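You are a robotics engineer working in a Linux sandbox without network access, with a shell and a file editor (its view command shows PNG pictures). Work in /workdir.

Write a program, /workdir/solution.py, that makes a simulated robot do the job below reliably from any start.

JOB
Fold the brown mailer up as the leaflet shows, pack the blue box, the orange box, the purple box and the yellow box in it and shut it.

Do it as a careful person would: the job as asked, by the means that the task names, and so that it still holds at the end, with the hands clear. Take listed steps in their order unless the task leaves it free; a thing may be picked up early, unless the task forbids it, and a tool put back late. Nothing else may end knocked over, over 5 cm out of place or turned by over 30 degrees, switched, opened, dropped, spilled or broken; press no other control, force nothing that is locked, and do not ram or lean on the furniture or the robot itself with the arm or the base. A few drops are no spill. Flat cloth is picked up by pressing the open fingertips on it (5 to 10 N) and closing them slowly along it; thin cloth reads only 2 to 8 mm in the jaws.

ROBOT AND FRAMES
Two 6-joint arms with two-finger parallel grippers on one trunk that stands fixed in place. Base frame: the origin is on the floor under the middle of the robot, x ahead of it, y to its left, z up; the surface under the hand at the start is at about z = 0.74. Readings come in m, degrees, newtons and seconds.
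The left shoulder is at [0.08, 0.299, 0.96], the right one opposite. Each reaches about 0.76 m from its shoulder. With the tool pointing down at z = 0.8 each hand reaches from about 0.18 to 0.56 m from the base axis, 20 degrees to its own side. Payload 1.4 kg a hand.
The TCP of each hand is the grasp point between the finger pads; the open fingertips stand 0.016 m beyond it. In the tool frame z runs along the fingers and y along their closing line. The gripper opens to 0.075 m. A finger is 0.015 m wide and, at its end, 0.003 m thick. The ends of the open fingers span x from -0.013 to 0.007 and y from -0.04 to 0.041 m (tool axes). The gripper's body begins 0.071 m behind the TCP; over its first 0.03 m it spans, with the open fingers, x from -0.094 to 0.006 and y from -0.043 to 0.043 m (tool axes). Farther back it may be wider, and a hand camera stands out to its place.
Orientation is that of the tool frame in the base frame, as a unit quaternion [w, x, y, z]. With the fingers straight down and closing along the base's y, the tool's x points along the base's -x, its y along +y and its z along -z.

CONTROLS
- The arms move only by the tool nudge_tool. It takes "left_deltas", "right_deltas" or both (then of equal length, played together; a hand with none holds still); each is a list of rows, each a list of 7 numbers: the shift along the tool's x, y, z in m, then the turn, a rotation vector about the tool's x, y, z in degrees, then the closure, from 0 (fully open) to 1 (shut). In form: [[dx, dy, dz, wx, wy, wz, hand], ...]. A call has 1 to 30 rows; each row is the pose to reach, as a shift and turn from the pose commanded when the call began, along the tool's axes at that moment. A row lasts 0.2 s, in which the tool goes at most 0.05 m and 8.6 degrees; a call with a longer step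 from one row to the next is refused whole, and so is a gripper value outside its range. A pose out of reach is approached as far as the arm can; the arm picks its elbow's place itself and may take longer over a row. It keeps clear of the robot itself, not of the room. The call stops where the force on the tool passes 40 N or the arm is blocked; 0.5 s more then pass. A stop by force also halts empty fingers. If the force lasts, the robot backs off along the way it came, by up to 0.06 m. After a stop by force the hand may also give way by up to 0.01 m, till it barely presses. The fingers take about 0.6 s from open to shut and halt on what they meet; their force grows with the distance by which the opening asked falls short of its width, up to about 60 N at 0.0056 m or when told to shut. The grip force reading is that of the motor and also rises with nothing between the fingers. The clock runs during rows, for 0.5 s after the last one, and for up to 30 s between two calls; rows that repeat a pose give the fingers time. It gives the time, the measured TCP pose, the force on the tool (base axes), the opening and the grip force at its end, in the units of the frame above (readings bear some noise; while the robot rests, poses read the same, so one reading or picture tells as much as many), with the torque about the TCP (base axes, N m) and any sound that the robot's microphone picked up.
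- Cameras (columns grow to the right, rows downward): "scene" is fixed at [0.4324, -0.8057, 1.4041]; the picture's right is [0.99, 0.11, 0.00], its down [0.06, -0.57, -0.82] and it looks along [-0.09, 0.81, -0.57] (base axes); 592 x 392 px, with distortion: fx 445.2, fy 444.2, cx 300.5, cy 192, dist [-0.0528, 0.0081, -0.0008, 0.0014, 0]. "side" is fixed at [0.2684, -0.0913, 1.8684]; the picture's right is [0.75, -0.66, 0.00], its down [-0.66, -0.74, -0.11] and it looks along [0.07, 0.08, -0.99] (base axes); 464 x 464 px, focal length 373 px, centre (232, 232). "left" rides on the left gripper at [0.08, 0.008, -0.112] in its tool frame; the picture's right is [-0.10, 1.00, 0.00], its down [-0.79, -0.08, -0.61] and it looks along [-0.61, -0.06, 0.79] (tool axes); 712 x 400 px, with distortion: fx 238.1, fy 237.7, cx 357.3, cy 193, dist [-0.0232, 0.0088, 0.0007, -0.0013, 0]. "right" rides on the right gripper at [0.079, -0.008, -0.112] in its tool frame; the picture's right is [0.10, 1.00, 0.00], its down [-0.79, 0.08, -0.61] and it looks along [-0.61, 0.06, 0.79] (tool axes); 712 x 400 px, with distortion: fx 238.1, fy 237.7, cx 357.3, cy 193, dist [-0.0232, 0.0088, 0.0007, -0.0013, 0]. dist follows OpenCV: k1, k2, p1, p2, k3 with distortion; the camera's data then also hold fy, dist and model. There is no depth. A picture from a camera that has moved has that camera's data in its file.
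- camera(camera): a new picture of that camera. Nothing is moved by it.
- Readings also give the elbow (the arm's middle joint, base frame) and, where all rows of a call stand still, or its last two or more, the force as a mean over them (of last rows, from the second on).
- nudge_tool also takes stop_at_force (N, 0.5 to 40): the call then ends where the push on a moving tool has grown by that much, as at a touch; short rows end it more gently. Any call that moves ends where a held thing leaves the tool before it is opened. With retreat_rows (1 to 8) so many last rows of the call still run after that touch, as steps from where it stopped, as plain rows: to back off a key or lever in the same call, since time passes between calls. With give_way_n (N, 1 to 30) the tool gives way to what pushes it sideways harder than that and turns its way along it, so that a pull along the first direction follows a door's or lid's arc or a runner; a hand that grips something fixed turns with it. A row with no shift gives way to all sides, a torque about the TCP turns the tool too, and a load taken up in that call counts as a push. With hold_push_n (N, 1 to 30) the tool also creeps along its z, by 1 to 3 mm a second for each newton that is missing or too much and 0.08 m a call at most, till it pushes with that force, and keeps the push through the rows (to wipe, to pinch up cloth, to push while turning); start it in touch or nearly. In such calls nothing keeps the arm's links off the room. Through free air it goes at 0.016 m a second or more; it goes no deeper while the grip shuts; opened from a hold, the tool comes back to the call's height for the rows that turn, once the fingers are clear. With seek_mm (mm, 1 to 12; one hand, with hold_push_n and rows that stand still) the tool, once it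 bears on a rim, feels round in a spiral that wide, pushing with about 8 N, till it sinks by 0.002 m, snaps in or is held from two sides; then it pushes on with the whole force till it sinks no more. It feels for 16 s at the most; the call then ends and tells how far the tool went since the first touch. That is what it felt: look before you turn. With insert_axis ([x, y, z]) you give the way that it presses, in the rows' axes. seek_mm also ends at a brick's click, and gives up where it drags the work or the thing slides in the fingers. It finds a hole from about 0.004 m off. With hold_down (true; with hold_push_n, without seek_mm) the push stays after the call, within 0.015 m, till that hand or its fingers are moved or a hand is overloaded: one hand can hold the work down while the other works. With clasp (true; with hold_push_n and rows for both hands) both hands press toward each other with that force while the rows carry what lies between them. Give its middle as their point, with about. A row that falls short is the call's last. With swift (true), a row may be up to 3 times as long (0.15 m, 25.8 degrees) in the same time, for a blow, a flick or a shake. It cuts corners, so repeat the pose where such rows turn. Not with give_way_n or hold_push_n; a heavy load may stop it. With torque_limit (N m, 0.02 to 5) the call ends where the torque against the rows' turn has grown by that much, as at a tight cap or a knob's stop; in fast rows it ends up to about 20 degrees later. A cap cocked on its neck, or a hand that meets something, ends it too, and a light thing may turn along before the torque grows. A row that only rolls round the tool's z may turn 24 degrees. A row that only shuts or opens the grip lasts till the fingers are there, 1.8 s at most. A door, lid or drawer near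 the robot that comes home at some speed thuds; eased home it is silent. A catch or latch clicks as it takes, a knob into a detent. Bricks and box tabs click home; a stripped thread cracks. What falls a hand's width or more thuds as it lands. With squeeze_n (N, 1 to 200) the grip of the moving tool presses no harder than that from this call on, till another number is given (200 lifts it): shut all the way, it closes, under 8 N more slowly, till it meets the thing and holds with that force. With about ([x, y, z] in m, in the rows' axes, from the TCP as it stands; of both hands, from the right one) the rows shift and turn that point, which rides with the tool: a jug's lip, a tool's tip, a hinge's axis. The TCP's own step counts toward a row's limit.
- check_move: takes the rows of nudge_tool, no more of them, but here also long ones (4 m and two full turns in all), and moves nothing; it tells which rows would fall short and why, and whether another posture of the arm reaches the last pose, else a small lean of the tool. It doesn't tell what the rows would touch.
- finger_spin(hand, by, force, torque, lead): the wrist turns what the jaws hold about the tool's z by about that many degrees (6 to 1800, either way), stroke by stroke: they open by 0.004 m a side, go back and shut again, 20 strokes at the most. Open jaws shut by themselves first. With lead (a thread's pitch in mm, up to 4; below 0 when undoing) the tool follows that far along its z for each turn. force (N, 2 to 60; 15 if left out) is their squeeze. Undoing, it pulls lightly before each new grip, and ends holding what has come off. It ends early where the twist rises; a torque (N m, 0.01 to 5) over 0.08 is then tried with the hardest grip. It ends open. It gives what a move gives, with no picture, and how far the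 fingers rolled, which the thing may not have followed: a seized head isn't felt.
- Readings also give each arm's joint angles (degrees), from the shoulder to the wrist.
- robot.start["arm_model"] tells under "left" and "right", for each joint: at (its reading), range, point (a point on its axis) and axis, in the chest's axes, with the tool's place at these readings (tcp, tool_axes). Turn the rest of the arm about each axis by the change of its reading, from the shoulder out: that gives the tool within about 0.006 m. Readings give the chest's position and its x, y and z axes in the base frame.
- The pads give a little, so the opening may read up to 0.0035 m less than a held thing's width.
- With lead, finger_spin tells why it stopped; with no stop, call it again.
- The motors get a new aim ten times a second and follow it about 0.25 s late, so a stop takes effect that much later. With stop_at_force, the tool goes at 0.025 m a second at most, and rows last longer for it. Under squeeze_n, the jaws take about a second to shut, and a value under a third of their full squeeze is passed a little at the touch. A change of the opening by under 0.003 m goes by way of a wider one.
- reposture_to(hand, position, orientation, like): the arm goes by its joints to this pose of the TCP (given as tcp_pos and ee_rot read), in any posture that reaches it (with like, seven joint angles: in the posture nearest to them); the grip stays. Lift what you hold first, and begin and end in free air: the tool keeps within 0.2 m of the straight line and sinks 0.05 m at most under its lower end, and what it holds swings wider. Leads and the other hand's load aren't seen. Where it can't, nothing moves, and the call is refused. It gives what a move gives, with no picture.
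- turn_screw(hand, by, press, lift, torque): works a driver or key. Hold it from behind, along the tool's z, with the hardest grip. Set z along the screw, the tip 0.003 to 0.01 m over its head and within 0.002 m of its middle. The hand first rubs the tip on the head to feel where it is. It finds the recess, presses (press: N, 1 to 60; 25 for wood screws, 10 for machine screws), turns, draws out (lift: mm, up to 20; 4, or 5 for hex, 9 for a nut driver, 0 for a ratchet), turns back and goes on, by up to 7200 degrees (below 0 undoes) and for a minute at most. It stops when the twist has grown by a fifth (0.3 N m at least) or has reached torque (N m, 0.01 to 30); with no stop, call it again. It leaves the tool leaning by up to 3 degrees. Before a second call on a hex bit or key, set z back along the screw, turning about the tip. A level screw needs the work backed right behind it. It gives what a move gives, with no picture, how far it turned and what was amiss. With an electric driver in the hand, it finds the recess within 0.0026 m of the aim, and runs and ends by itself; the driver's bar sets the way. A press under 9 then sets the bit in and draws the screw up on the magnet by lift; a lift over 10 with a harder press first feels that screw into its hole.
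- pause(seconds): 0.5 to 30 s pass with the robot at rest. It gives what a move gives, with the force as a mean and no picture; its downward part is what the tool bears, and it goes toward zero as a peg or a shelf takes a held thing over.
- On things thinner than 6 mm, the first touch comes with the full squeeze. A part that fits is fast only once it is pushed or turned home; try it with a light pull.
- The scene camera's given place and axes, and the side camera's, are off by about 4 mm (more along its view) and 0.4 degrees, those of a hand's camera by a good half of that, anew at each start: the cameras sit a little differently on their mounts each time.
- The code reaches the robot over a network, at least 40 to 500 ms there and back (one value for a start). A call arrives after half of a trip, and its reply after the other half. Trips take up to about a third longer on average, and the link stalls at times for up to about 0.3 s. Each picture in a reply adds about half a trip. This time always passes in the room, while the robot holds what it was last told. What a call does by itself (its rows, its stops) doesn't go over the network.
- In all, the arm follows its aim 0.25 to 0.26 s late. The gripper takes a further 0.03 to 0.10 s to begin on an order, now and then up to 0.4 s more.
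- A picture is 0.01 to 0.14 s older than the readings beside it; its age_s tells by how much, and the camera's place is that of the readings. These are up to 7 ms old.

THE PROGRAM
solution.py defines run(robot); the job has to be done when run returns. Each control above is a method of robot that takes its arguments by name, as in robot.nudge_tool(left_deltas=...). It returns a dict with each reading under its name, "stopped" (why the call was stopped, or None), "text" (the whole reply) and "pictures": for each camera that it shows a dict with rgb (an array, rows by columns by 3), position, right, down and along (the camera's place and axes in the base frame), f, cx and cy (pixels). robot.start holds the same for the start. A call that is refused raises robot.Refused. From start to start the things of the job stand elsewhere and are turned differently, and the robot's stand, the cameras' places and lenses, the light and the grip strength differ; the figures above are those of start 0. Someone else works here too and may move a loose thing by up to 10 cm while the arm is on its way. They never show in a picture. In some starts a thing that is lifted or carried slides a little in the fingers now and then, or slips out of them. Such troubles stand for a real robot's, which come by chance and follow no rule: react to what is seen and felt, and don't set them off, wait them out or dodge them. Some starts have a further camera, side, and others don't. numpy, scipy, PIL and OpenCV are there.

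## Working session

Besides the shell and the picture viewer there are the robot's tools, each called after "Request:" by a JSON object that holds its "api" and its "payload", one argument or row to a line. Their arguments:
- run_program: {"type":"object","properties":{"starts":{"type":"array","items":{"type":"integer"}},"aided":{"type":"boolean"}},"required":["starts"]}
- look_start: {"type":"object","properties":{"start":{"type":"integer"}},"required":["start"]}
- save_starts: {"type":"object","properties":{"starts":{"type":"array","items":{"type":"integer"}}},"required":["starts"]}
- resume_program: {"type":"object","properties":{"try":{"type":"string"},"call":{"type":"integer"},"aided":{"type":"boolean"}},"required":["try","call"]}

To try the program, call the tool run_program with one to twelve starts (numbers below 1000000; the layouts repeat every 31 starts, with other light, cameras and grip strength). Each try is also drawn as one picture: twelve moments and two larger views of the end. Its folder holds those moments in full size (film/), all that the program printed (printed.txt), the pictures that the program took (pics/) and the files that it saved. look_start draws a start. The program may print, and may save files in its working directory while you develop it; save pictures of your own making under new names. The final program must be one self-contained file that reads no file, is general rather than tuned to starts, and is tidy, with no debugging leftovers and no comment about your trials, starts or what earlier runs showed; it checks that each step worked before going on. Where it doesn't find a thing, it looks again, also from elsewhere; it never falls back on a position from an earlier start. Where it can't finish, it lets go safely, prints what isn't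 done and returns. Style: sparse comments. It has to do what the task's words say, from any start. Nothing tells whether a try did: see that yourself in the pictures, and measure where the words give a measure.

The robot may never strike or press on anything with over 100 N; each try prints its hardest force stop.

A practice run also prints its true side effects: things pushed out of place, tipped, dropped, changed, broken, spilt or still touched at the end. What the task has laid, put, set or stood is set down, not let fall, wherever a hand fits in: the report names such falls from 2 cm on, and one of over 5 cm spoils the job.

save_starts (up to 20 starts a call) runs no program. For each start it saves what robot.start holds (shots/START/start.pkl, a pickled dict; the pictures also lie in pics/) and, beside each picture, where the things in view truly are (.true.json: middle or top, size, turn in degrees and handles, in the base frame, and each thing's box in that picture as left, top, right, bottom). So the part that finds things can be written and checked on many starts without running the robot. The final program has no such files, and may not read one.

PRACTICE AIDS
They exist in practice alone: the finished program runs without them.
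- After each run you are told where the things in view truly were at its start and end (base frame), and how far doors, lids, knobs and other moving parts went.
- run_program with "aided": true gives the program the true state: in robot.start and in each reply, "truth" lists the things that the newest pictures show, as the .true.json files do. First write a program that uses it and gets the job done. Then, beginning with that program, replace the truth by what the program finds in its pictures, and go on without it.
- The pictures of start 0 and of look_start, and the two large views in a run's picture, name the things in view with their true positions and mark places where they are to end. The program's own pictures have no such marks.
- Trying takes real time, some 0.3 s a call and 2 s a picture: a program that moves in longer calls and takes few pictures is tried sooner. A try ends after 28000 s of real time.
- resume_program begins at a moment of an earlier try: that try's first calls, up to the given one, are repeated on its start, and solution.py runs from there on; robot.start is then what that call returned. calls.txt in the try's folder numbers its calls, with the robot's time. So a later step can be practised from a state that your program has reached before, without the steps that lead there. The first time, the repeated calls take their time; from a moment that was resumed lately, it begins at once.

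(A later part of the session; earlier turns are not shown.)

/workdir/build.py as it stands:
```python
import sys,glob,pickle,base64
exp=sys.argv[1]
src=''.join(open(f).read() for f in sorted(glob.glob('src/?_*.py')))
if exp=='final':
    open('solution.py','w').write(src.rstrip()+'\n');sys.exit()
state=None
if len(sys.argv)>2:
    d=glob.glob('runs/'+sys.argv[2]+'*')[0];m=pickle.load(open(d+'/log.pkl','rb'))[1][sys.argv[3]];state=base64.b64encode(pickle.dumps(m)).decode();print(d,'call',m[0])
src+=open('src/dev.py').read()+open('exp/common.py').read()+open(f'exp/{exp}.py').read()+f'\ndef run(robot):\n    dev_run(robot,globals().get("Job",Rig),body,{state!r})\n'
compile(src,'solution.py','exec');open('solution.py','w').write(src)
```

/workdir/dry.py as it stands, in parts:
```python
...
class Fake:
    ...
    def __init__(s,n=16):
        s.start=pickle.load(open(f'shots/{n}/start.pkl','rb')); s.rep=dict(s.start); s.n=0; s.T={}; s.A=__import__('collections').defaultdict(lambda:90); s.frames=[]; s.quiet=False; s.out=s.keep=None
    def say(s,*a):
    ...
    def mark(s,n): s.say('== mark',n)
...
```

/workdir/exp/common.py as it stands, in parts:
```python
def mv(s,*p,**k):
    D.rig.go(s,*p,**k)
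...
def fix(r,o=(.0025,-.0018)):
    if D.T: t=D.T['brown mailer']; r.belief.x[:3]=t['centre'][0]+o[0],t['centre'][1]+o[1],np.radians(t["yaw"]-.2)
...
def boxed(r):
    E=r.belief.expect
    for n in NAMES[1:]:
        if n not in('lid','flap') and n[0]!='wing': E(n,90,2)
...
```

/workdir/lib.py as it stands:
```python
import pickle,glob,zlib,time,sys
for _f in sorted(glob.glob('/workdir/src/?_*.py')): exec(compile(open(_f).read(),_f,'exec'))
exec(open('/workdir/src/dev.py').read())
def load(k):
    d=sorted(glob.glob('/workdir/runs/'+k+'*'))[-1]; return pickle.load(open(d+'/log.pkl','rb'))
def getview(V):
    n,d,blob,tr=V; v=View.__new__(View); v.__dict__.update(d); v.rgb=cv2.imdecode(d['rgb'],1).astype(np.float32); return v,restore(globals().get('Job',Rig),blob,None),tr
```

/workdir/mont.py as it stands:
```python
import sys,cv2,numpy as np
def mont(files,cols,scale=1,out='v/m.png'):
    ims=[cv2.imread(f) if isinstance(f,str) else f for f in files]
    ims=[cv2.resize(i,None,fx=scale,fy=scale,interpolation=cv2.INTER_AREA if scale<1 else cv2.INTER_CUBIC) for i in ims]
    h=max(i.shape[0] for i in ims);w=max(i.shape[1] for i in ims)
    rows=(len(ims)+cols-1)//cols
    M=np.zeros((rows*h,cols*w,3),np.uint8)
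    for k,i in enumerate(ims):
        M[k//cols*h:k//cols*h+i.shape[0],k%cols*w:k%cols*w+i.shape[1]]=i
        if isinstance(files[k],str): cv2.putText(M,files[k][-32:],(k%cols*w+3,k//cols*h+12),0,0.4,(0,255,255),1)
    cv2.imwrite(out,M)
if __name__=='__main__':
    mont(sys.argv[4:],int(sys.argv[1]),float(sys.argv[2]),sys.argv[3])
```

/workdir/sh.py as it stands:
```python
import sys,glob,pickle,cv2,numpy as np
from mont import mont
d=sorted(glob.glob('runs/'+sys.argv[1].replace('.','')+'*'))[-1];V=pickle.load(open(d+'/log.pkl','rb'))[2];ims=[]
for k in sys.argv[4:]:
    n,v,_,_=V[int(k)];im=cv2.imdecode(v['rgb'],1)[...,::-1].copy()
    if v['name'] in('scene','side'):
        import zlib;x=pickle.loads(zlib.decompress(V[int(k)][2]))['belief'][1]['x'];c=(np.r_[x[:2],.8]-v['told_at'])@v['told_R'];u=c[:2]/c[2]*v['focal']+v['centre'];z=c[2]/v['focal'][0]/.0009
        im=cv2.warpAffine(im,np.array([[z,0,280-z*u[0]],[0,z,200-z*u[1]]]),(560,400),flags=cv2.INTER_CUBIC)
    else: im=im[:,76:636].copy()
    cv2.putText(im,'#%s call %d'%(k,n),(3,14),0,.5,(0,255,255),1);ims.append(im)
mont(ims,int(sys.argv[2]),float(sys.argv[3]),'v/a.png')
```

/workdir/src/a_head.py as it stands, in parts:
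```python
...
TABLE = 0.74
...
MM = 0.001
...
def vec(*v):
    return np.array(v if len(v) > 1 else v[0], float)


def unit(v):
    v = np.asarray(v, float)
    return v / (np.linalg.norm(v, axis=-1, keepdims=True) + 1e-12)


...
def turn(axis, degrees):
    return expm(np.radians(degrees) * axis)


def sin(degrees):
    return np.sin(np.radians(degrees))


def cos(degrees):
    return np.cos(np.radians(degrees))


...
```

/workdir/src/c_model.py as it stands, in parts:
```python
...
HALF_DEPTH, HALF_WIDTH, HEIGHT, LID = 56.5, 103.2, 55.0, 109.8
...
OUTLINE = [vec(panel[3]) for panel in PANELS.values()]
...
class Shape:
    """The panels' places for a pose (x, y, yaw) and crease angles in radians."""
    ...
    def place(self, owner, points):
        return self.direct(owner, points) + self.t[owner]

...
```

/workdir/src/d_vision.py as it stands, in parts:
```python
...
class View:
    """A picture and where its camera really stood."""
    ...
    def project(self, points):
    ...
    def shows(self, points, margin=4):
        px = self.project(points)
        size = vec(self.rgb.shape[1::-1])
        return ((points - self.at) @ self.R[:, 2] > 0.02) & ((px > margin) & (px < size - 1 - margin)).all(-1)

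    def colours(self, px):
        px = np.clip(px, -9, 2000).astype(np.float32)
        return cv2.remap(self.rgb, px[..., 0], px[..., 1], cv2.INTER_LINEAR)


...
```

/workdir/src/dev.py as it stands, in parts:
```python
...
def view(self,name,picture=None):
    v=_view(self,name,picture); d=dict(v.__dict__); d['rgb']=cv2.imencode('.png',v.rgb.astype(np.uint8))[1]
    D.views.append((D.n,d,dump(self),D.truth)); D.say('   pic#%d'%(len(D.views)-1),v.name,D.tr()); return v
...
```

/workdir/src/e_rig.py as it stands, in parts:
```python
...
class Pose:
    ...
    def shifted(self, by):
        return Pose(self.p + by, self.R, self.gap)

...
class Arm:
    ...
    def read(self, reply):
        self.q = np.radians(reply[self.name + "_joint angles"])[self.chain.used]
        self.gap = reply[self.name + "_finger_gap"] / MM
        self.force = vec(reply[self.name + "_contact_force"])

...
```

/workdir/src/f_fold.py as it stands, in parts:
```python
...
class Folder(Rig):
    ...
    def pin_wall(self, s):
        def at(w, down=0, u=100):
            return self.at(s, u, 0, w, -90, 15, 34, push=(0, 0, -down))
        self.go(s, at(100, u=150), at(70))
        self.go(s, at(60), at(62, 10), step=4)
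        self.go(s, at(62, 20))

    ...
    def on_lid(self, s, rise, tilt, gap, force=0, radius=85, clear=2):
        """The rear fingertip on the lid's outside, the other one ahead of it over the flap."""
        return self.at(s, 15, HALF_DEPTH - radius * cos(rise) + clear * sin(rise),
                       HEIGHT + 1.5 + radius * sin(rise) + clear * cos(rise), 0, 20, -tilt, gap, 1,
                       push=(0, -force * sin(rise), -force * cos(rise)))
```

```bash
cd /workdir && ./lg 0 130; python3 sh.py 0 3 0.8 0 1 2
```

```text
320 L(-14 126 123.9)e(1 -4 -3)F(3 3 2)g75 M(0 0 1 y0) B84 BL62 F91 L-22 T71 lw90 rfe90 ri97 ro90 rt82 rw91
321 L(-15 86 135.4)e(0 -2 -5)F(2 6 1)g75 B89 BL81 L-8 lt80
322 L(-15 49 134.3)e(0 -8 -9)F(3 5 1)g75 BL99 L8
323 L(-15 24 127.5)e(0 -5 -10)F(3 5 1)g75 BL116 L25
324 L(-17 7 120.6)e(-2 -3 -7)F(0 4 0)g75 M(-1 -3 1 y2) BL127 L36
325 L(-16 -7 109.0)e(-1 -2 -6)F(-2 -1 1)g75 BL139 L48
326 L(-15 -17 95.3)e(0 -2 -7)F(2 5 1)g75 BL153 L61
== mark low 326 real 31
327 L(-16 -29 94.8)e(-1 -13 -7)F(0 -3 1)g48 M(-2 -6 1 y3) BL155 L64
328 L(-16 -32 91.2)e(-1 -16 -11)F(2 2 2)g40 BL158 L67
329 L(-18 -38 83.9)e(-3 -22 -18)F(1 1 2)g31 BL164 L73 T75
330 L(-18 -41 76.6)e(-3 -21 -18)F(2 1 1)g31 BL169 L78 lfe90
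331 L(-19 -43 70.7)e(-4 -20 -15)F(1 -1 4)g31 BL173 L82
   pic#0 right 
== mark tuck 332 real 49
333 L(-18 -38 74.6)e(-3 -14 -11)F(0 -1 1)g45 BL170 L79 T72
334 L(-19 -35 77.2)e(-4 -11 -9)F(-1 -2 2)g50 BL168 L76
335 L(-18 -37 65.9)e(-3 -10 -7)F(1 2 3)g50 BL176 L84 T63
336 L(-17 -37 63.8)e(-2 -8 -1)F(0 1 10)g50 T53
337 L(-18 -36 64.2)e(-3 -8 3)F(-3 -1 18)g50 BL178 L86 T48
   pic#1 right 
339 L(-16 -33 124.9)e(-1 -4 -7)F(-1 1 -1)g50 BL144 L52 T58
   pic#2 right 
== mark end 340 real 73
```

View /workdir/v/a.png

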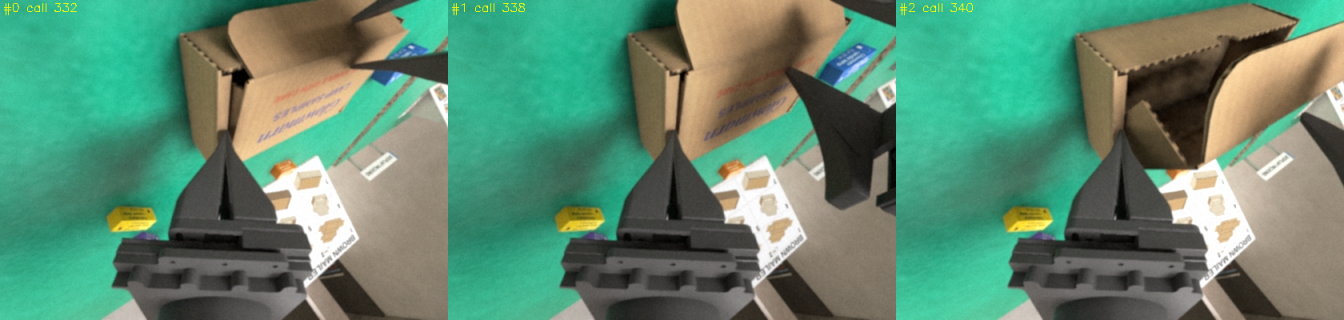

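```bash
cd /workdir && cat >> src/f_fold.py <<'E'

    def on_flap(self, s, rise, bend, tilt, force=0, radius=33, clear=2):
        """The front fingertip on the flap's outside, pushing toward the lid's hinge."""
        v = LID * cos(rise) + radius * cos(rise - bend) - clear * sin(rise - bend)
        w = LID * sin(rise) + radius * sin(rise - bend) + clear * cos(rise - bend)
        return self.at(s, 15, HALF_DEPTH - v, HEIGHT + 1.5 + w, 0, 20, -tilt, 54, -1, push=force * unit([0, v, -w]))
E
cat > exp/e29.py <<'E'
def body(r):
    E=r.belief.expect; fix(r); boxed(r); s=-1
    if not D.T: E(('wing',1),90,1); E(('wing',-1),90,1); E('lid',60,1); E('flap',70,1); r.pin_wall(1)
    at=lambda *a,**k:r.on_lid(s,*a,**k)
    mv(s,r.at(s,160,30,220,0,25,0,75),at(116,18,75,clear=35).shifted(.07*Z),at(116,18,75,radius=95,clear=35))
    mv(s,*[at(*a) for a in ((100,15,75,0,90,16),(85,12,75,1,90,8),(70,8,75,1.5,88),(55,0,75,1.5,88),(50,0,54,1.5,88),(38,0,54,1.5,88))],step=10)
    D.mark('low'); fix(r)
    for a in ((38,72,8,1),(36,85,12,2.5),(34,100,16,4),(33,115,20,5.5),(27,115,24,5.5),(21,114,26,5.5)): mv(s,r.on_flap(s,*a),step=5,swing=3)
    r.view(1); D.mark('tuck')
    for a in ((19,20,60,2),(19,0,60,2),(10,0,60,4),(4,0,60,5),(2,0,60,10)): mv(s,at(*a),step=5,swing=4)
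    r.view(1)
    mv(s,at(2,0,50),at(2,0,50).shifted(.07*Z),step=5); r.view(1)
E
python3 dry.py e29 .405 -.02 -90;  python3 build.py e29 070 flap
```

```text
== mark low
== mark tuck
17 calls
runs/070_start16 call 319
```

Request:
{"api": "resume_program", "payload": {
  "try": "070_start16",
  "call": 319,
  "aided": true
}}

```text
start 16: the program ran to its end; ended at 850 s after 20 calls; force stops 0; side effects: sm box lid is still touched; sm box right roll is still touched; sm box flap is still touched; picture: runs/072_start16/film.png
truly, at the start (base frame, m): brown mailer middle [0.4, -0.049, 0.741], turned -89.0 degrees; blue box middle [0.457, 0.328, 0.757], turned 102.0 degrees; brown mailer inside top [0.404, -0.049, 0.743], turned -89.0 degrees; orange box middle [0.673, 0.11, 0.754], turned -122.0 degrees; purple box middle [0.667, -0.241, 0.754], turned -167.0 degrees; yellow box middle [0.552, -0.227, 0.751], turned 33.0 degrees; brown mailer right front ear middle [0.32, -0.175, 0.741], turned to -0.0 degrees (shut 90.0, open 0.0); brown mailer right outer wall middle [0.402, -0.18, 0.741], turned to 0.0 degrees (shut 90.0, open 0.0); brown mailer right wall top middle [0.403, -0.211, 0.741], turned to 0.0 degrees (shut 90.0, open 0.0); brown mailer front wall middle [0.316, -0.05, 0.741], turned to -0.0 degrees (shut 90.0, open 0.0); brown mailer right inner wall middle [0.403, -0.241, 0.741], turned to 0.0 degrees (shut 90.0, open 0.0); brown mailer right back ear middle [0.485, -0.172, 0.741], turned to 0.0 degrees (shut 90.0, open 0.0); brown mailer back wall middle [0.484, -0.047, 0.741], turned to -0.0 degrees (shut 90.0, open 0.0); brown mailer left front ear middle [0.315, 0.074, 0.741], turned to -0.0 degrees (shut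 90.0, open 0.0); brown mailer left outer wall middle [0.398, 0.082, 0.741], turned to -0.0 degrees (shut 90.0, open 0.0); brown mailer right lid wing middle [0.57, -0.158, 0.741], turned to 0.0 degrees (shut 90.0, open 0.0)
truly, at the end (base frame, m): brown mailer middle [0.354, -0.017, 0.751], turned -74.0 degrees; blue box middle [0.457, 0.328, 0.757], turned 103.0 degrees; brown mailer inside top [0.358, -0.016, 0.753], turned -74.0 degrees; orange box middle [0.679, 0.102, 0.754], turned -107.0 degrees; purple box middle [0.667, -0.241, 0.754], turned -167.0 degrees; yellow box middle [0.552, -0.227, 0.751], turned 33.0 degrees; brown mailer right wall top middle [0.379, -0.117, 0.8], turned to 83.4 degrees (shut 90.0, open 0.0); brown mailer lid middle [0.4, -0.01, 0.864], turned to 0.8 degrees (shut 90.0, open 0.0); brown mailer right outer wall middle [0.382, -0.118, 0.773], turned to 89.5 degrees (shut 90.0, open 0.0); brown mailer right inner wall middle [0.38, -0.111, 0.774], turned to 95.8 degrees (shut 90.0, open 0.0); brown mailer right front ear middle [0.351, -0.123, 0.769], turned to 89.5 degrees (shut 90.0, open 0.0); brown mailer tuck flap middle [0.372, -0.021, 0.917], turned to 85.6 degrees (shut 90.0, open 0.0); brown mailer right lid wing middle [0.406, -0.103, 0.858], turned to 90.8 degrees (shut 90.0, open 0.0); brown mailer right back ear middle [0.411, -0.106, 0.773], turned to 89.5 degrees (shut 90.0, open 0.0); brown mailer left lid wing middle [0.355, 0.073, 0.868], turned to 90.2 degrees (shut 90.0, open 0.0); brown mailer back wall middle [0.407, -0.003, 0.782], turned to 91.4 degrees (shut 90.0, open 0.0)
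truly, parts that move: brown mailer right front ear turns from 90 (shut) to 0 (open) degrees: -0 at the start, -0 to 89.5 on the way, 89.5 at the end; brown mailer right outer wall turns from 90 (shut) to 0 (open) degrees: 0 at the start, 0 to 89.6 on the way, 89.5 at the end; brown mailer right wall top turns from 90 (shut) to 0 (open) degrees: 0 at the start, 0 to 83.4 on the way, 83.4 at the end; brown mailer front wall turns from 90 (shut) to 0 (open) degrees: -0 at the start, -0 to 90.7 on the way, 90.7 at the end; brown mailer right inner wall turns from 90 (shut) to 0 (open) degrees: 0 at the start, 0 to 96.7 on the way, 95.8 at the end; brown mailer right back ear turns from 90 (shut) to 0 (open) degrees: 0 at the start, 0 to 89.9 on the way, 89.5 at the end; brown mailer back wall turns from 90 (shut) to 0 (open) degrees: -0 at the start, -0 to 91.4 on the way, 91.4 at the end; brown mailer left front ear turns from 90 (shut) to 0 (open) degrees: -0 at the start, -0 to -0 on the way, -0 at the end
```

```bash
cd /workdir && ./lg 0 130; python3 sh.py 0 3 0.8 0 1 2
```

```text
320 L(-15 127 124.5)e(0 -3 -2)F(2 2 2)g75 M(0 0 1 y0) B84 BL62 F91 L-22 T70 lw90 rbe90 rfe90 ri97 ro90 rt82 rw91
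321 L(-17 19 134.4)e(-2 31 22)F(-1 5 7)g56 M(-1 -7 1 y4) B91 BL112 L20 T89 lt80
== mark low 321 real 11
322 L(-15 -32 118.5)e(0 27 11)F(-1 3 4)g55 M(0 0 1 y0) BL117 L25 T91
323 L(-15 -25 112.5)e(0 30 15)F(-1 0 1)g54 T94 stopped in row 3 (left hand): the held thing left the tool; the commanded pose is n
324 L(-13 -28 112.5)e(2 28 15)F(-2 1 5)g54 R(101 -5 58.0)e(0 -7 -4)F(-4 0 16)g0 T89
325 L(-11 -16 103.7)e(4 34 15)F(2 2 2)g54 BL111 L19 T72
326 L(-11 -9 98.9)e(4 33 15)F(2 3 2)g54 BL109 L18
327 L(-10 -8 95.1)e(5 37 22)F(1 2 0)g54 BL112 L20
328 L(-10 -6 92.5)e(5 41 30)F(0 2 4)g54 
   pic#0 right 
== mark tuck 329 real 26
330 L(-14 4 105.0)e(1 27 19)F(0 6 1)g60 M(-1 -9 1 y4) BL132 L41
331 L(-15 18 115.5)e(0 41 29)F(-3 1 5)g61 BL116 L25 T70
332 L(-14 18 116.7)e(1 45 43)F(-4 2 15)g61 
333 L(-13 18 115.5)e(2 46 51)F(-6 0 19)g61 BL118 L26
334 L(-14 24 106.7)e(1 52 45)F(-7 1 20)g61 T88
   pic#1 right 
336 L(-15 39 103.0)e(0 67 -28)F(1 0 -1)g48 BL106 L14 T80 stopped in row 6 (left hand): the held thing left the tool; the commanded
337 L(-18 13 105.6)e(-3 41 -1)F(2 7 -7)g51 R(101 -14 58.0)e(1 -16 -4)F(-3 -1 21)g0 M(-3 -38 6 y14) tilt2 BL98 L6 T86
338 L(-17 8 113.9)e(-2 37 -18)F(4 6 -10)g51 R(102 -19 61.3)e(1 -20 -1)F(-2 -2 22)g0 M(-3 -41 11 y15) tilt5 L1
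   pic#2 right 
== mark end 339 real 56
```

View /workdir/v/a.png

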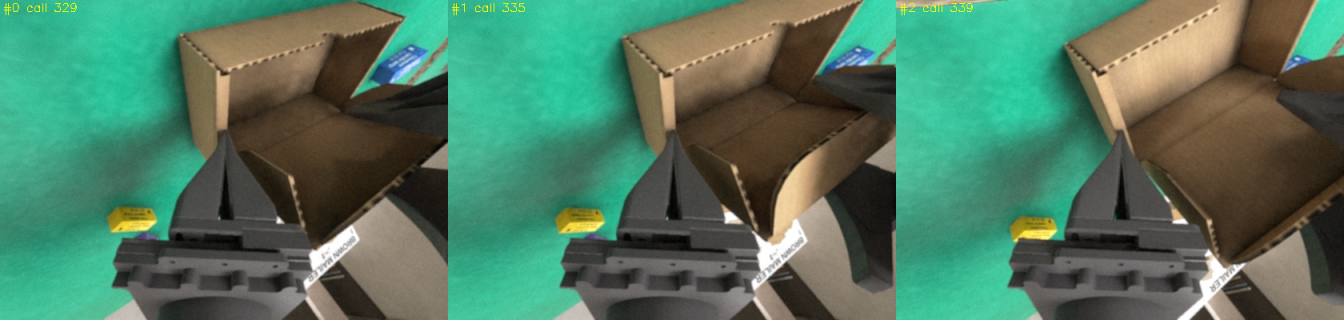

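```bash
cd /workdir && sed -i 's/force=0, radius=33, clear=2/force=0, radius=30, clear=2/; s/0, 20, -tilt, 54, -1, push/0, 20, -tilt, 48, -1, push/' src/f_fold.py && cat > exp/e29.py <<'E'
def body(r):
    E=r.belief.expect; fix(r); boxed(r); s=-1
    if not D.T: E(('wing',1),90,1); E(('wing',-1),90,1); E('lid',60,1); E('flap',70,1); r.pin_wall(1)
    at=lambda *a,**k:r.on_lid(s,*a,**k)
    if D.n<322:
        mv(s,r.at(s,160,30,220,0,25,0,75),at(116,18,75,clear=35).shifted(.07*Z),at(116,18,75,radius=95,clear=35))
        mv(s,*[at(*a) for a in ((100,15,75,0,90,16),(85,12,75,1,90,8),(70,8,75,1.5,88),(55,0,75,1.5,88),(40,0,75,1.5,88),(25,0,75,1.5,88))],step=10)
        mv(s,*[at(a,0,75,0,88) for a in (40,55,65)],at(65,0,75).shifted(.04*Z),step=12)
        r.view(1); D.mark('low'); fix(r)
    mv(s,r.on_flap(s,68,70,5)); mv(s,r.on_flap(s,55,70,5),step=5)
    for a in ((42,72,8,1),(38,85,12,2.5),(35,100,16,4.5),(33,115,20,6),(27,115,24,6),(20,114,27,6)): mv(s,r.on_flap(s,*a),step=5,swing=3)
    r.view(1); D.mark('tuck')
    for a in ((18,20,60,2,70),(17,0,60,2,70),(10,0,60,4,70),(4,0,60,5,70),(2,0,60,10,70)): mv(s,at(*a),step=5,swing=4)
    r.view(1)
    mv(s,at(2,0,50,0,70),at(2,0,50,0,70).shifted(.07*Z),step=5); r.view(1)
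E
python3 dry.py e29 .405 -.02 -90;  python3 build.py e29 070 flap
```

```text
== mark low
== mark tuck
20 calls
runs/070_start16 call 319
```

Request:
{"api": "resume_program", "payload": {
  "try": "070_start16",
  "call": 319,
  "aided": true
}}

```text
start 16: the program ran to its end; ended at 861 s after 26 calls; force stops 0; side effects: sm box flap is still touched; picture: runs/073_start16/film.png
truly, at the start (base frame, m): brown mailer middle [0.4, -0.049, 0.741], turned -89.0 degrees; blue box middle [0.457, 0.328, 0.757], turned 102.0 degrees; brown mailer inside top [0.404, -0.049, 0.743], turned -89.0 degrees; orange box middle [0.673, 0.11, 0.754], turned -122.0 degrees; purple box middle [0.667, -0.241, 0.754], turned -167.0 degrees; yellow box middle [0.552, -0.227, 0.751], turned 33.0 degrees; brown mailer right front ear middle [0.32, -0.175, 0.741], turned to -0.0 degrees (shut 90.0, open 0.0); brown mailer right outer wall middle [0.402, -0.18, 0.741], turned to 0.0 degrees (shut 90.0, open 0.0); brown mailer right wall top middle [0.403, -0.211, 0.741], turned to 0.0 degrees (shut 90.0, open 0.0); brown mailer front wall middle [0.316, -0.05, 0.741], turned to -0.0 degrees (shut 90.0, open 0.0); brown mailer right inner wall middle [0.403, -0.241, 0.741], turned to 0.0 degrees (shut 90.0, open 0.0); brown mailer right back ear middle [0.485, -0.172, 0.741], turned to 0.0 degrees (shut 90.0, open 0.0); brown mailer back wall middle [0.484, -0.047, 0.741], turned to -0.0 degrees (shut 90.0, open 0.0); brown mailer left front ear middle [0.315, 0.074, 0.741], turned to -0.0 degrees (shut 90.0, open 0.0); brown mailer left outer wall middle [0.398, 0.082, 0.741], turned to -0.0 degrees (shut 90.0, open 0.0); brown mailer right lid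 wing middle [0.57, -0.158, 0.741], turned to 0.0 degrees (shut 90.0, open 0.0)
truly, at the end (base frame, m): brown mailer middle [0.308, -0.012, 0.76], turned -90.0 degrees; blue box middle [0.457, 0.328, 0.757], turned 103.0 degrees; brown mailer inside top [0.312, -0.012, 0.76], turned -90.0 degrees; orange box middle [0.679, 0.102, 0.754], turned -107.0 degrees; purple box middle [0.667, -0.241, 0.754], turned -167.0 degrees; yellow box middle [0.552, -0.227, 0.751], turned 33.0 degrees; brown mailer tuck flap middle [0.353, -0.012, 0.911], turned to 70.8 degrees (shut 90.0, open 0.0); brown mailer lid middle [0.377, -0.012, 0.849], turned to 19.3 degrees (shut 90.0, open 0.0); brown mailer right back ear middle [0.345, -0.112, 0.774], turned to 89.5 degrees (shut 90.0, open 0.0); brown mailer right outer wall middle [0.317, -0.115, 0.786], turned to 89.5 degrees (shut 90.0, open 0.0); brown mailer right inner wall middle [0.317, -0.108, 0.787], turned to 96.5 degrees (shut 90.0, open 0.0); brown mailer right wall top middle [0.326, -0.112, 0.813], turned to 82.7 degrees (shut 90.0, open 0.0); brown mailer right front ear middle [0.287, -0.112, 0.795], turned to 89.5 degrees (shut 90.0, open 0.0); brown mailer left lid wing middle [0.358, 0.08, 0.849], turned to 90.1 degrees (shut 90.0, open 0.0); brown mailer right lid wing middle [0.357, -0.104, 0.849], turned to 90.8 degrees (shut 90.0, open 0.0); brown mailer left wall top middle [0.327, 0.089, 0.813], turned to 80.4 degrees (shut 90.0, open 0.0)
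truly, parts that move: brown mailer right front ear turns from 90 (shut) to 0 (open) degrees: -0 at the start, -0 to 89.5 on the way, 89.5 at the end; brown mailer right outer wall turns from 90 (shut) to 0 (open) degrees: 0 at the start, 0 to 89.6 on the way, 89.5 at the end; brown mailer right wall top turns from 90 (shut) to 0 (open) degrees: 0 at the start, 0 to 82.7 on the way, 82.7 at the end; brown mailer front wall turns from 90 (shut) to 0 (open) degrees: -0 at the start, -0 to 90.7 on the way, 90.7 at the end; brown mailer right inner wall turns from 90 (shut) to 0 (open) degrees: 0 at the start, 0 to 96.7 on the way, 96.5 at the end; brown mailer right back ear turns from 90 (shut) to 0 (open) degrees: 0 at the start, 0 to 89.9 on the way, 89.5 at the end; brown mailer back wall turns from 90 (shut) to 0 (open) degrees: -0 at the start, -0 to 91.4 on the way, 91.4 at the end; brown mailer left front ear turns from 90 (shut) to 0 (open) degrees: -0 at the start, -0 to -0 on the way, -0 at the end
```

```bash
cd /workdir && ./lg 0 130; python3 sh.py 0 4 0.65 0 1 2 3
```

```text
320 L(-14 126 123.9)e(1 -4 -3)F(3 3 2)g75 M(0 0 1 y0) B84 BL62 F91 L-22 T71 lw90 rbe90 rfe90 ri97 ro90 rt82 rw91
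321 L(-15 -17 96.2)e(0 5 1)F(1 5 2)g75 M(0 -2 1 y1) B91 BL153 L62
322 L(-16 21 170.7)e(-1 -1 -4)F(0 -2 -2)g75 BL122 L31
   pic#0 right 
== mark low 323 real 21
324 L(-17 -15 156.9)e(-2 -1 -2)F(2 2 2)g48 M(0 0 1 y0) 
325 L(-16 -36 137.5)e(-1 0 -3)F(2 3 1)g48 BL126 L35
326 L(-16 -49 114.9)e(-1 3 -2)F(2 4 2)g48 BL137 L46 T77
327 L(-17 -48 103.9)e(-2 4 0)F(-1 0 1)g48 BL140 L49 T90
328 L(-16 -39 94.5)e(-1 9 1)F(1 0 2)g48 T110
329 L(-15 -31 92.0)e(0 11 5)F(2 1 2)g48 T126
330 L(-16 -28 86.3)e(-1 17 10)F(1 1 2)g48 BL138 L47 T129
331 L(-13 -19 83.3)e(2 27 19)F(-1 -1 3)g48 BL126 L35 T117
   pic#1 right 
== mark tuck 332 real 41
333 L(-13 19 104.8)e(2 29 25)F(-1 2 4)g60 BL130 L38 T74
334 L(-14 34 113.2)e(1 44 34)F(-3 -1 8)g60 BL114 L22 lt80
335 L(-11 49 110.2)e(4 61 40)F(1 1 0)g60 M(-2 4 2 y-2) T80 stopped in row 3 (left hand): the held thing left the tool; the command
336 L(-11 39 105.9)e(4 52 35)F(-3 4 7)g61 R(101 -4 58.0)e(1 -6 -4)F(-4 1 18)g0 T77
337 L(-11 40 106.7)e(4 53 43)F(-5 3 13)g61 
338 L(-10 40 106.1)e(5 54 45)F(-5 2 17)g61 T80
   pic#2 right 
340 L(-11 55 104.4)e(4 69 -27)F(-1 0 2)g48 BL104 F92 L15 T93 stopped in row 7 (left hand): the held thing left the tool; the comma
341 L(-10 56 106.4)e(5 70 -5)F(2 2 0)g51 R(95 -1 63.2)e(-5 -3 1)F(-1 2 0)g0 T89 stopped in row 3 (left hand): the held thing left 
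342 L(-10 55 105.6)e(5 68 -5)F(-2 -3 0)g52 R(100 -1 60.5)e(0 -3 -2)F(0 0 0)g0 M(-4 2 2 y-2) T79 stopped in row 6 (left hand): the 
343 L(-13 -18 110.7)e(2 -5 0)F(-2 -2 -1)g49 R(146 -52 4.5)e(46 -54 -57)F(0 0 0)g0 M(-4 -93 20 y2) tilt19 L19 T73
344 L(-13 -19 128.2)e(2 -5 -3)F(0 0 -1)g49 R(146 -52 4.5)e(46 -54 -57)F(0 0 1)g0 T71
   pic#3 right 
== mark end 345 real 89
```

View /workdir/v/a.png

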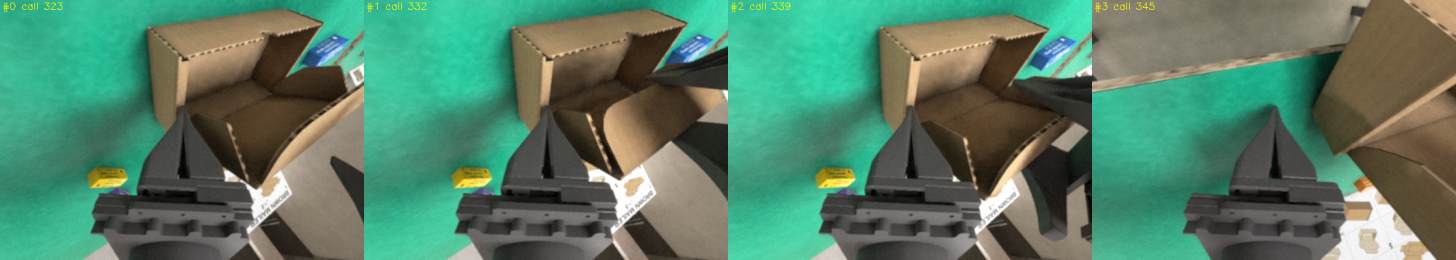

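```bash
cd /workdir && sed -i 's/0, 20, -tilt, 48, -1, push/0, 20, -tilt, 39, -1, push/' src/f_fold.py && python3 - <<'E'
s=open('exp/e29.py').read()
a=s.index("    mv(s,r.on_flap(s,68")
s=s[:a]+'''    mv(s,r.on_flap(s,68,70,0)); mv(s,r.on_flap(s,55,70,0),step=5)
    for a in ((44,72,6,1),(38,85,12,2),(35,100,16,3),(33,113,18,3.5),(26,113,25,3.5),(19,113,32,3.5)):
        P=r.on_flap(s,*a); P.push[2]-=1.5; mv(s,P,step=5,swing=3)
    r.view(1); D.mark('tuck'); assert D.A0['T']>95 and D.A0['L']>62
    for a in ((18,25,55,2,76),(16,0,55,2,76),(10,0,55,4,76),(4,0,55,5,76),(1,0,55,10,76)): mv(s,at(*a),step=5,swing=4)
    r.view(1)
    mv(s,at(1,0,75,0,76),at(1,0,75,0,76).shifted(.09*Z),step=5); r.view(1)
'''
open('exp/e29.py','w').write(s)
E
python3 build.py e29 073 low
```

```text
runs/073_start16 call 323
```

Request:
{"api": "resume_program", "payload": {
  "try": "073_start16",
  "call": 323,
  "aided": true
}}

```text
start 16: the program ran to its end; ended at 846 s after 17 calls; force stops 0; side effects: sm box right roll is still touched; picture: runs/074_start16/film.png
truly, at the start (base frame, m): brown mailer middle [0.4, -0.049, 0.741], turned -89.0 degrees; blue box middle [0.457, 0.328, 0.757], turned 102.0 degrees; brown mailer inside top [0.404, -0.049, 0.743], turned -89.0 degrees; orange box middle [0.673, 0.11, 0.754], turned -122.0 degrees; purple box middle [0.667, -0.241, 0.754], turned -167.0 degrees; yellow box middle [0.552, -0.227, 0.751], turned 33.0 degrees; brown mailer right front ear middle [0.32, -0.175, 0.741], turned to -0.0 degrees (shut 90.0, open 0.0); brown mailer right outer wall middle [0.402, -0.18, 0.741], turned to 0.0 degrees (shut 90.0, open 0.0); brown mailer right wall top middle [0.403, -0.211, 0.741], turned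 to 0.0 degrees (shut 90.0, open 0.0); brown mailer front wall middle [0.316, -0.05, 0.741], turned to -0.0 degrees (shut 90.0, open 0.0); brown mailer right inner wall middle [0.403, -0.241, 0.741], turned to 0.0 degrees (shut 90.0, open 0.0); brown mailer right back ear middle [0.485, -0.172, 0.741], turned to 0.0 degrees (shut 90.0, open 0.0); brown mailer back wall middle [0.484, -0.047, 0.741], turned to -0.0 degrees (shut 90.0, open 0.0); brown mailer left front ear middle [0.315, 0.074, 0.741], turned to -0.0 degrees (shut 90.0, open 0.0); brown mailer left outer wall middle [0.398, 0.082, 0.741], turned to -0.0 degrees (shut 90.0, open 0.0); brown mailer right lid wing middle [0.57, -0.158, 0.741], turned to 0.0 degrees (shut 90.0, open 0.0)
truly, at the end (base frame, m): brown mailer middle [0.401, -0.02, 0.741], turned -92.0 degrees; blue box middle [0.457, 0.328, 0.757], turned 103.0 degrees; brown mailer inside top [0.405, -0.02, 0.743], turned -92.0 degrees; orange box middle [0.679, 0.102, 0.754], turned -107.0 degrees; purple box middle [0.667, -0.241, 0.754], turned -167.0 degrees; yellow box middle [0.552, -0.227, 0.751], turned 33.0 degrees; brown mailer right wall top middle [0.398, -0.12, 0.797], turned to 82.8 degrees (shut 90.0, open 0.0); brown mailer right lid wing middle [0.399, -0.112, 0.774], turned to 90.9 degrees (shut 90.0, open 0.0); brown mailer right outer wall middle [0.398, -0.123, 0.769], turned to 89.5 degrees (shut 90.0, open 0.0); brown mailer right inner wall middle [0.398, -0.116, 0.77], turned to 96.4 degrees (shut 90.0, open 0.0); brown mailer right front ear middle [0.366, -0.119, 0.768], turned to 89.5 degrees (shut 90.0, open 0.0); brown mailer right back ear middle [0.429, -0.121, 0.767], turned to 89.5 degrees (shut 90.0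, open 0.0); brown mailer lid middle [0.402, -0.02, 0.794], turned to 91.5 degrees (shut 90.0, open 0.0); brown mailer tuck flap middle [0.348, -0.018, 0.768], turned to 87.9 degrees (shut 90.0, open 0.0); brown mailer front wall middle [0.344, -0.018, 0.769], turned to 89.0 degrees (shut 90.0, open 0.0); brown mailer back wall middle [0.457, -0.022, 0.769], turned to 90.8 degrees (shut 90.0, open 0.0)
truly, parts that move: brown mailer right front ear turns from 90 (shut) to 0 (open) degrees: -0 at the start, -0 to 89.5 on the way, 89.5 at the end; brown mailer right outer wall turns from 90 (shut) to 0 (open) degrees: 0 at the start, 0 to 89.6 on the way, 89.5 at the end; brown mailer right wall top turns from 90 (shut) to 0 (open) degrees: 0 at the start, 0 to 82.8 on the way, 82.8 at the end; brown mailer front wall turns from 90 (shut) to 0 (open) degrees: -0 at the start, -0 to 90.7 on the way, 89 at the end; brown mailer right inner wall turns from 90 (shut) to 0 (open) degrees: 0 at the start, 0 to 96.7 on the way, 96.4 at the end; brown mailer right back ear turns from 90 (shut) to 0 (open) degrees: 0 at the start, 0 to 89.9 on the way, 89.5 at the end; brown mailer back wall turns from 90 (shut) to 0 (open) degrees: -0 at the start, -0 to 90.8 on the way, 90.8 at the end; brown mailer left front ear turns from 90 (shut) to 0 (open) degrees: -0 at the start, -0 to -0 on the way, -0 at the end
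```

```bash
cd /workdir && ./lg 0 130; python3 sh.py 0 3 0.65 0 1 2
```

```text
324 L(-17 -15 156.7)e(-2 -1 -3)F(-1 -4 -1)g39 M(0 0 1 y0) B91 BL122 F91 L31 T71 lw90 rbe90 rfe90 ri97 ro90 rt83 rw91
325 L(-15 -37 137.2)e(0 -1 -3)F(2 5 1)g39 BL126 L35
326 L(-16 -50 115.8)e(-1 0 -5)F(1 1 2)g39 BL139 L47
327 L(-17 -50 102.2)e(-2 1 -1)F(3 2 3)g39 BL144 L53 T83
328 L(-17 -47 92.4)e(-2 1 -1)F(1 0 2)g39 BL148 L56 T97
329 L(-17 -46 85.0)e(-2 -4 -2)F(1 0 4)g39 BL151 L59 T104
330 L(-18 -48 73.1)e(-3 -3 -2)F(3 1 1)g39 BL157 L66 T106
331 L(-17 -50 62.2)e(-2 -3 0)F(1 -2 3)g39 BL163 L72
   pic#0 right 
== mark tuck 332 real 21
333 L(-19 -12 83.1)e(-4 3 1)F(-2 -1 2)g56 BL161 T104
334 L(-17 -13 79.2)e(-2 3 0)F(-3 -2 3)g56 BL164
335 L(-17 -17 67.9)e(-2 1 -4)F(0 1 4)g56 BL173 L82 T97
336 L(-16 -18 59.2)e(-1 1 -5)F(1 2 4)g56 BL181 F89 L89 T91
337 L(-17 -19 56.9)e(-2 1 -3)F(0 2 12)g55 BL182 L91 T88
   pic#1 right 
339 L(-17 -22 142.6)e(-2 -2 -7)F(2 3 -1)g75 
   pic#2 right 
== mark end 340 real 42
```

View /workdir/v/a.png

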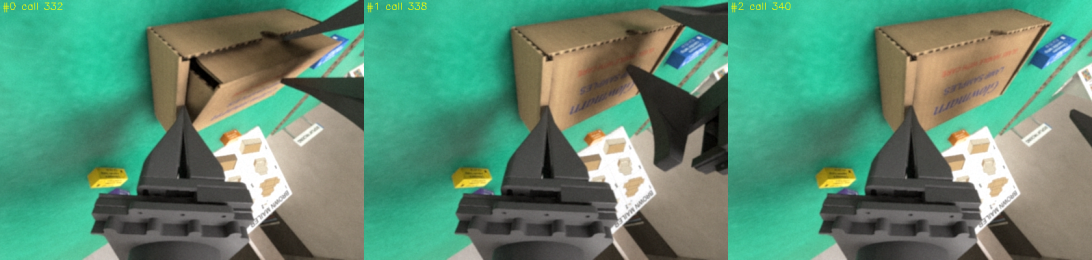

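```bash
cd /workdir && cat t_top.py | head -40; cat mont.py; cat > t3.py <<'E'
from lib import *
import json
from mont import mont
ims=[]
for n in range(31):
    S=pickle.load(open(f'shots/{n}/start.pkl','rb')); T={}
    for f in glob.glob(f'shots/{n}/pics/*.true.json'):
        for t in json.load(open(f))['things']: T[t['name']]=t
    c=.005; y,x=np.meshgrid(np.arange(.65,-.65,-c),np.arange(1.0,.05,-c)); g=np.stack([x,y,0*x+TABLE],-1)
    v=View('scene',S['pictures']['side' if 'side' in S['pictures'] else 'scene']); im=np.ascontiguousarray((v.colours(v.project(g))*v.shows(g)[...,None])[...,::-1].astype(np.uint8))
    px=lambda p:np.round(np.c_[(.65-p[:,1])/c,(1-p[:,0])/c]*8).astype(np.int32)
    M=T['brown mailer']; sh=Shape((*M['centre'][:2],np.radians(M['yaw'])),np.zeros(20))
    for k,o in enumerate(OUTLINE): cv2.polylines(im,[px(sh.place(k,np.c_[o,0*o[:,0]]*MM))],True,(255,255,255),1,cv2.LINE_AA,3)
    for k,col in(('blue',(255,80,0)),('orange',(0,128,255)),('purple',(255,0,200)),('yellow',(0,255,255))):
        t=T.get(k+' box')
        if not t: print(n,'no',k); continue
        P=vec([(-1,-1,0),(1,-1,0),(1,1,0),(-1,1,0)])*t['size']/2@turn(Z,t['yaw']).T+t['centre']; cv2.fillPoly(im,[px(P)],col,cv2.LINE_AA,3)
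    cv2.putText(im,'%d%s %d'%(n,'s'*('side' in S['pictures']),M['yaw']),(3,14),0,.5,(0,255,255),1); ims.append(im)
mont(ims,6,1,'v/a.png')
E
python3 t3.py
```

```text
from lib import *
from mont import mont
import json
ims=[]
for s in range(31):
    st=pickle.load(open(f'shots/{s}/start.pkl','rb')); v=View('scene',st['pictures']['scene'])
    c=.005; y,x=np.meshgrid(np.arange(.6,-.6,-c),np.arange(1.0,.05,-c)); g=np.stack([x,y,0*x+TABLE],-1)
    im=(v.colours(v.project(g))*v.shows(g)[...,None]).astype(np.uint8)[...,::-1].copy()
    for xx in (.168,.45): cv2.line(im,(100,int((1-xx)/c)),(140,int((1-xx)/c)),(0,0,255),1)
    cv2.putText(im,str(s)+('s' if 'side' in st['pictures'] else ''),(3,14),0,.5,(0,255,255),1); ims.append(im)
mont(ims,7,1,'v/a.png')
import sys,cv2,numpy as np
def mont(files,cols,scale=1,out='v/m.png'):
    ims=[cv2.imread(f) if isinstance(f,str) else f for f in files]
    ims=[cv2.resize(i,None,fx=scale,fy=scale,interpolation=cv2.INTER_AREA if scale<1 else cv2.INTER_CUBIC) for i in ims]
    h=max(i.shape[0] for i in ims);w=max(i.shape[1] for i in ims)
    rows=(len(ims)+cols-1)//cols
    M=np.zeros((rows*h,cols*w,3),np.uint8)
    for k,i in enumerate(ims):
        M[k//cols*h:k//cols*h+i.shape[0],k%cols*w:k%cols*w+i.shape[1]]=i
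        if isinstance(files[k],str): cv2.putText(M,files[k][-32:],(k%cols*w+3,k//cols*h+12),0,0.4,(0,255,255),1)
    cv2.imwrite(out,M)
if __name__=='__main__':
    mont(sys.argv[4:],int(sys.argv[1]),float(sys.argv[2]),sys.argv[3])
```

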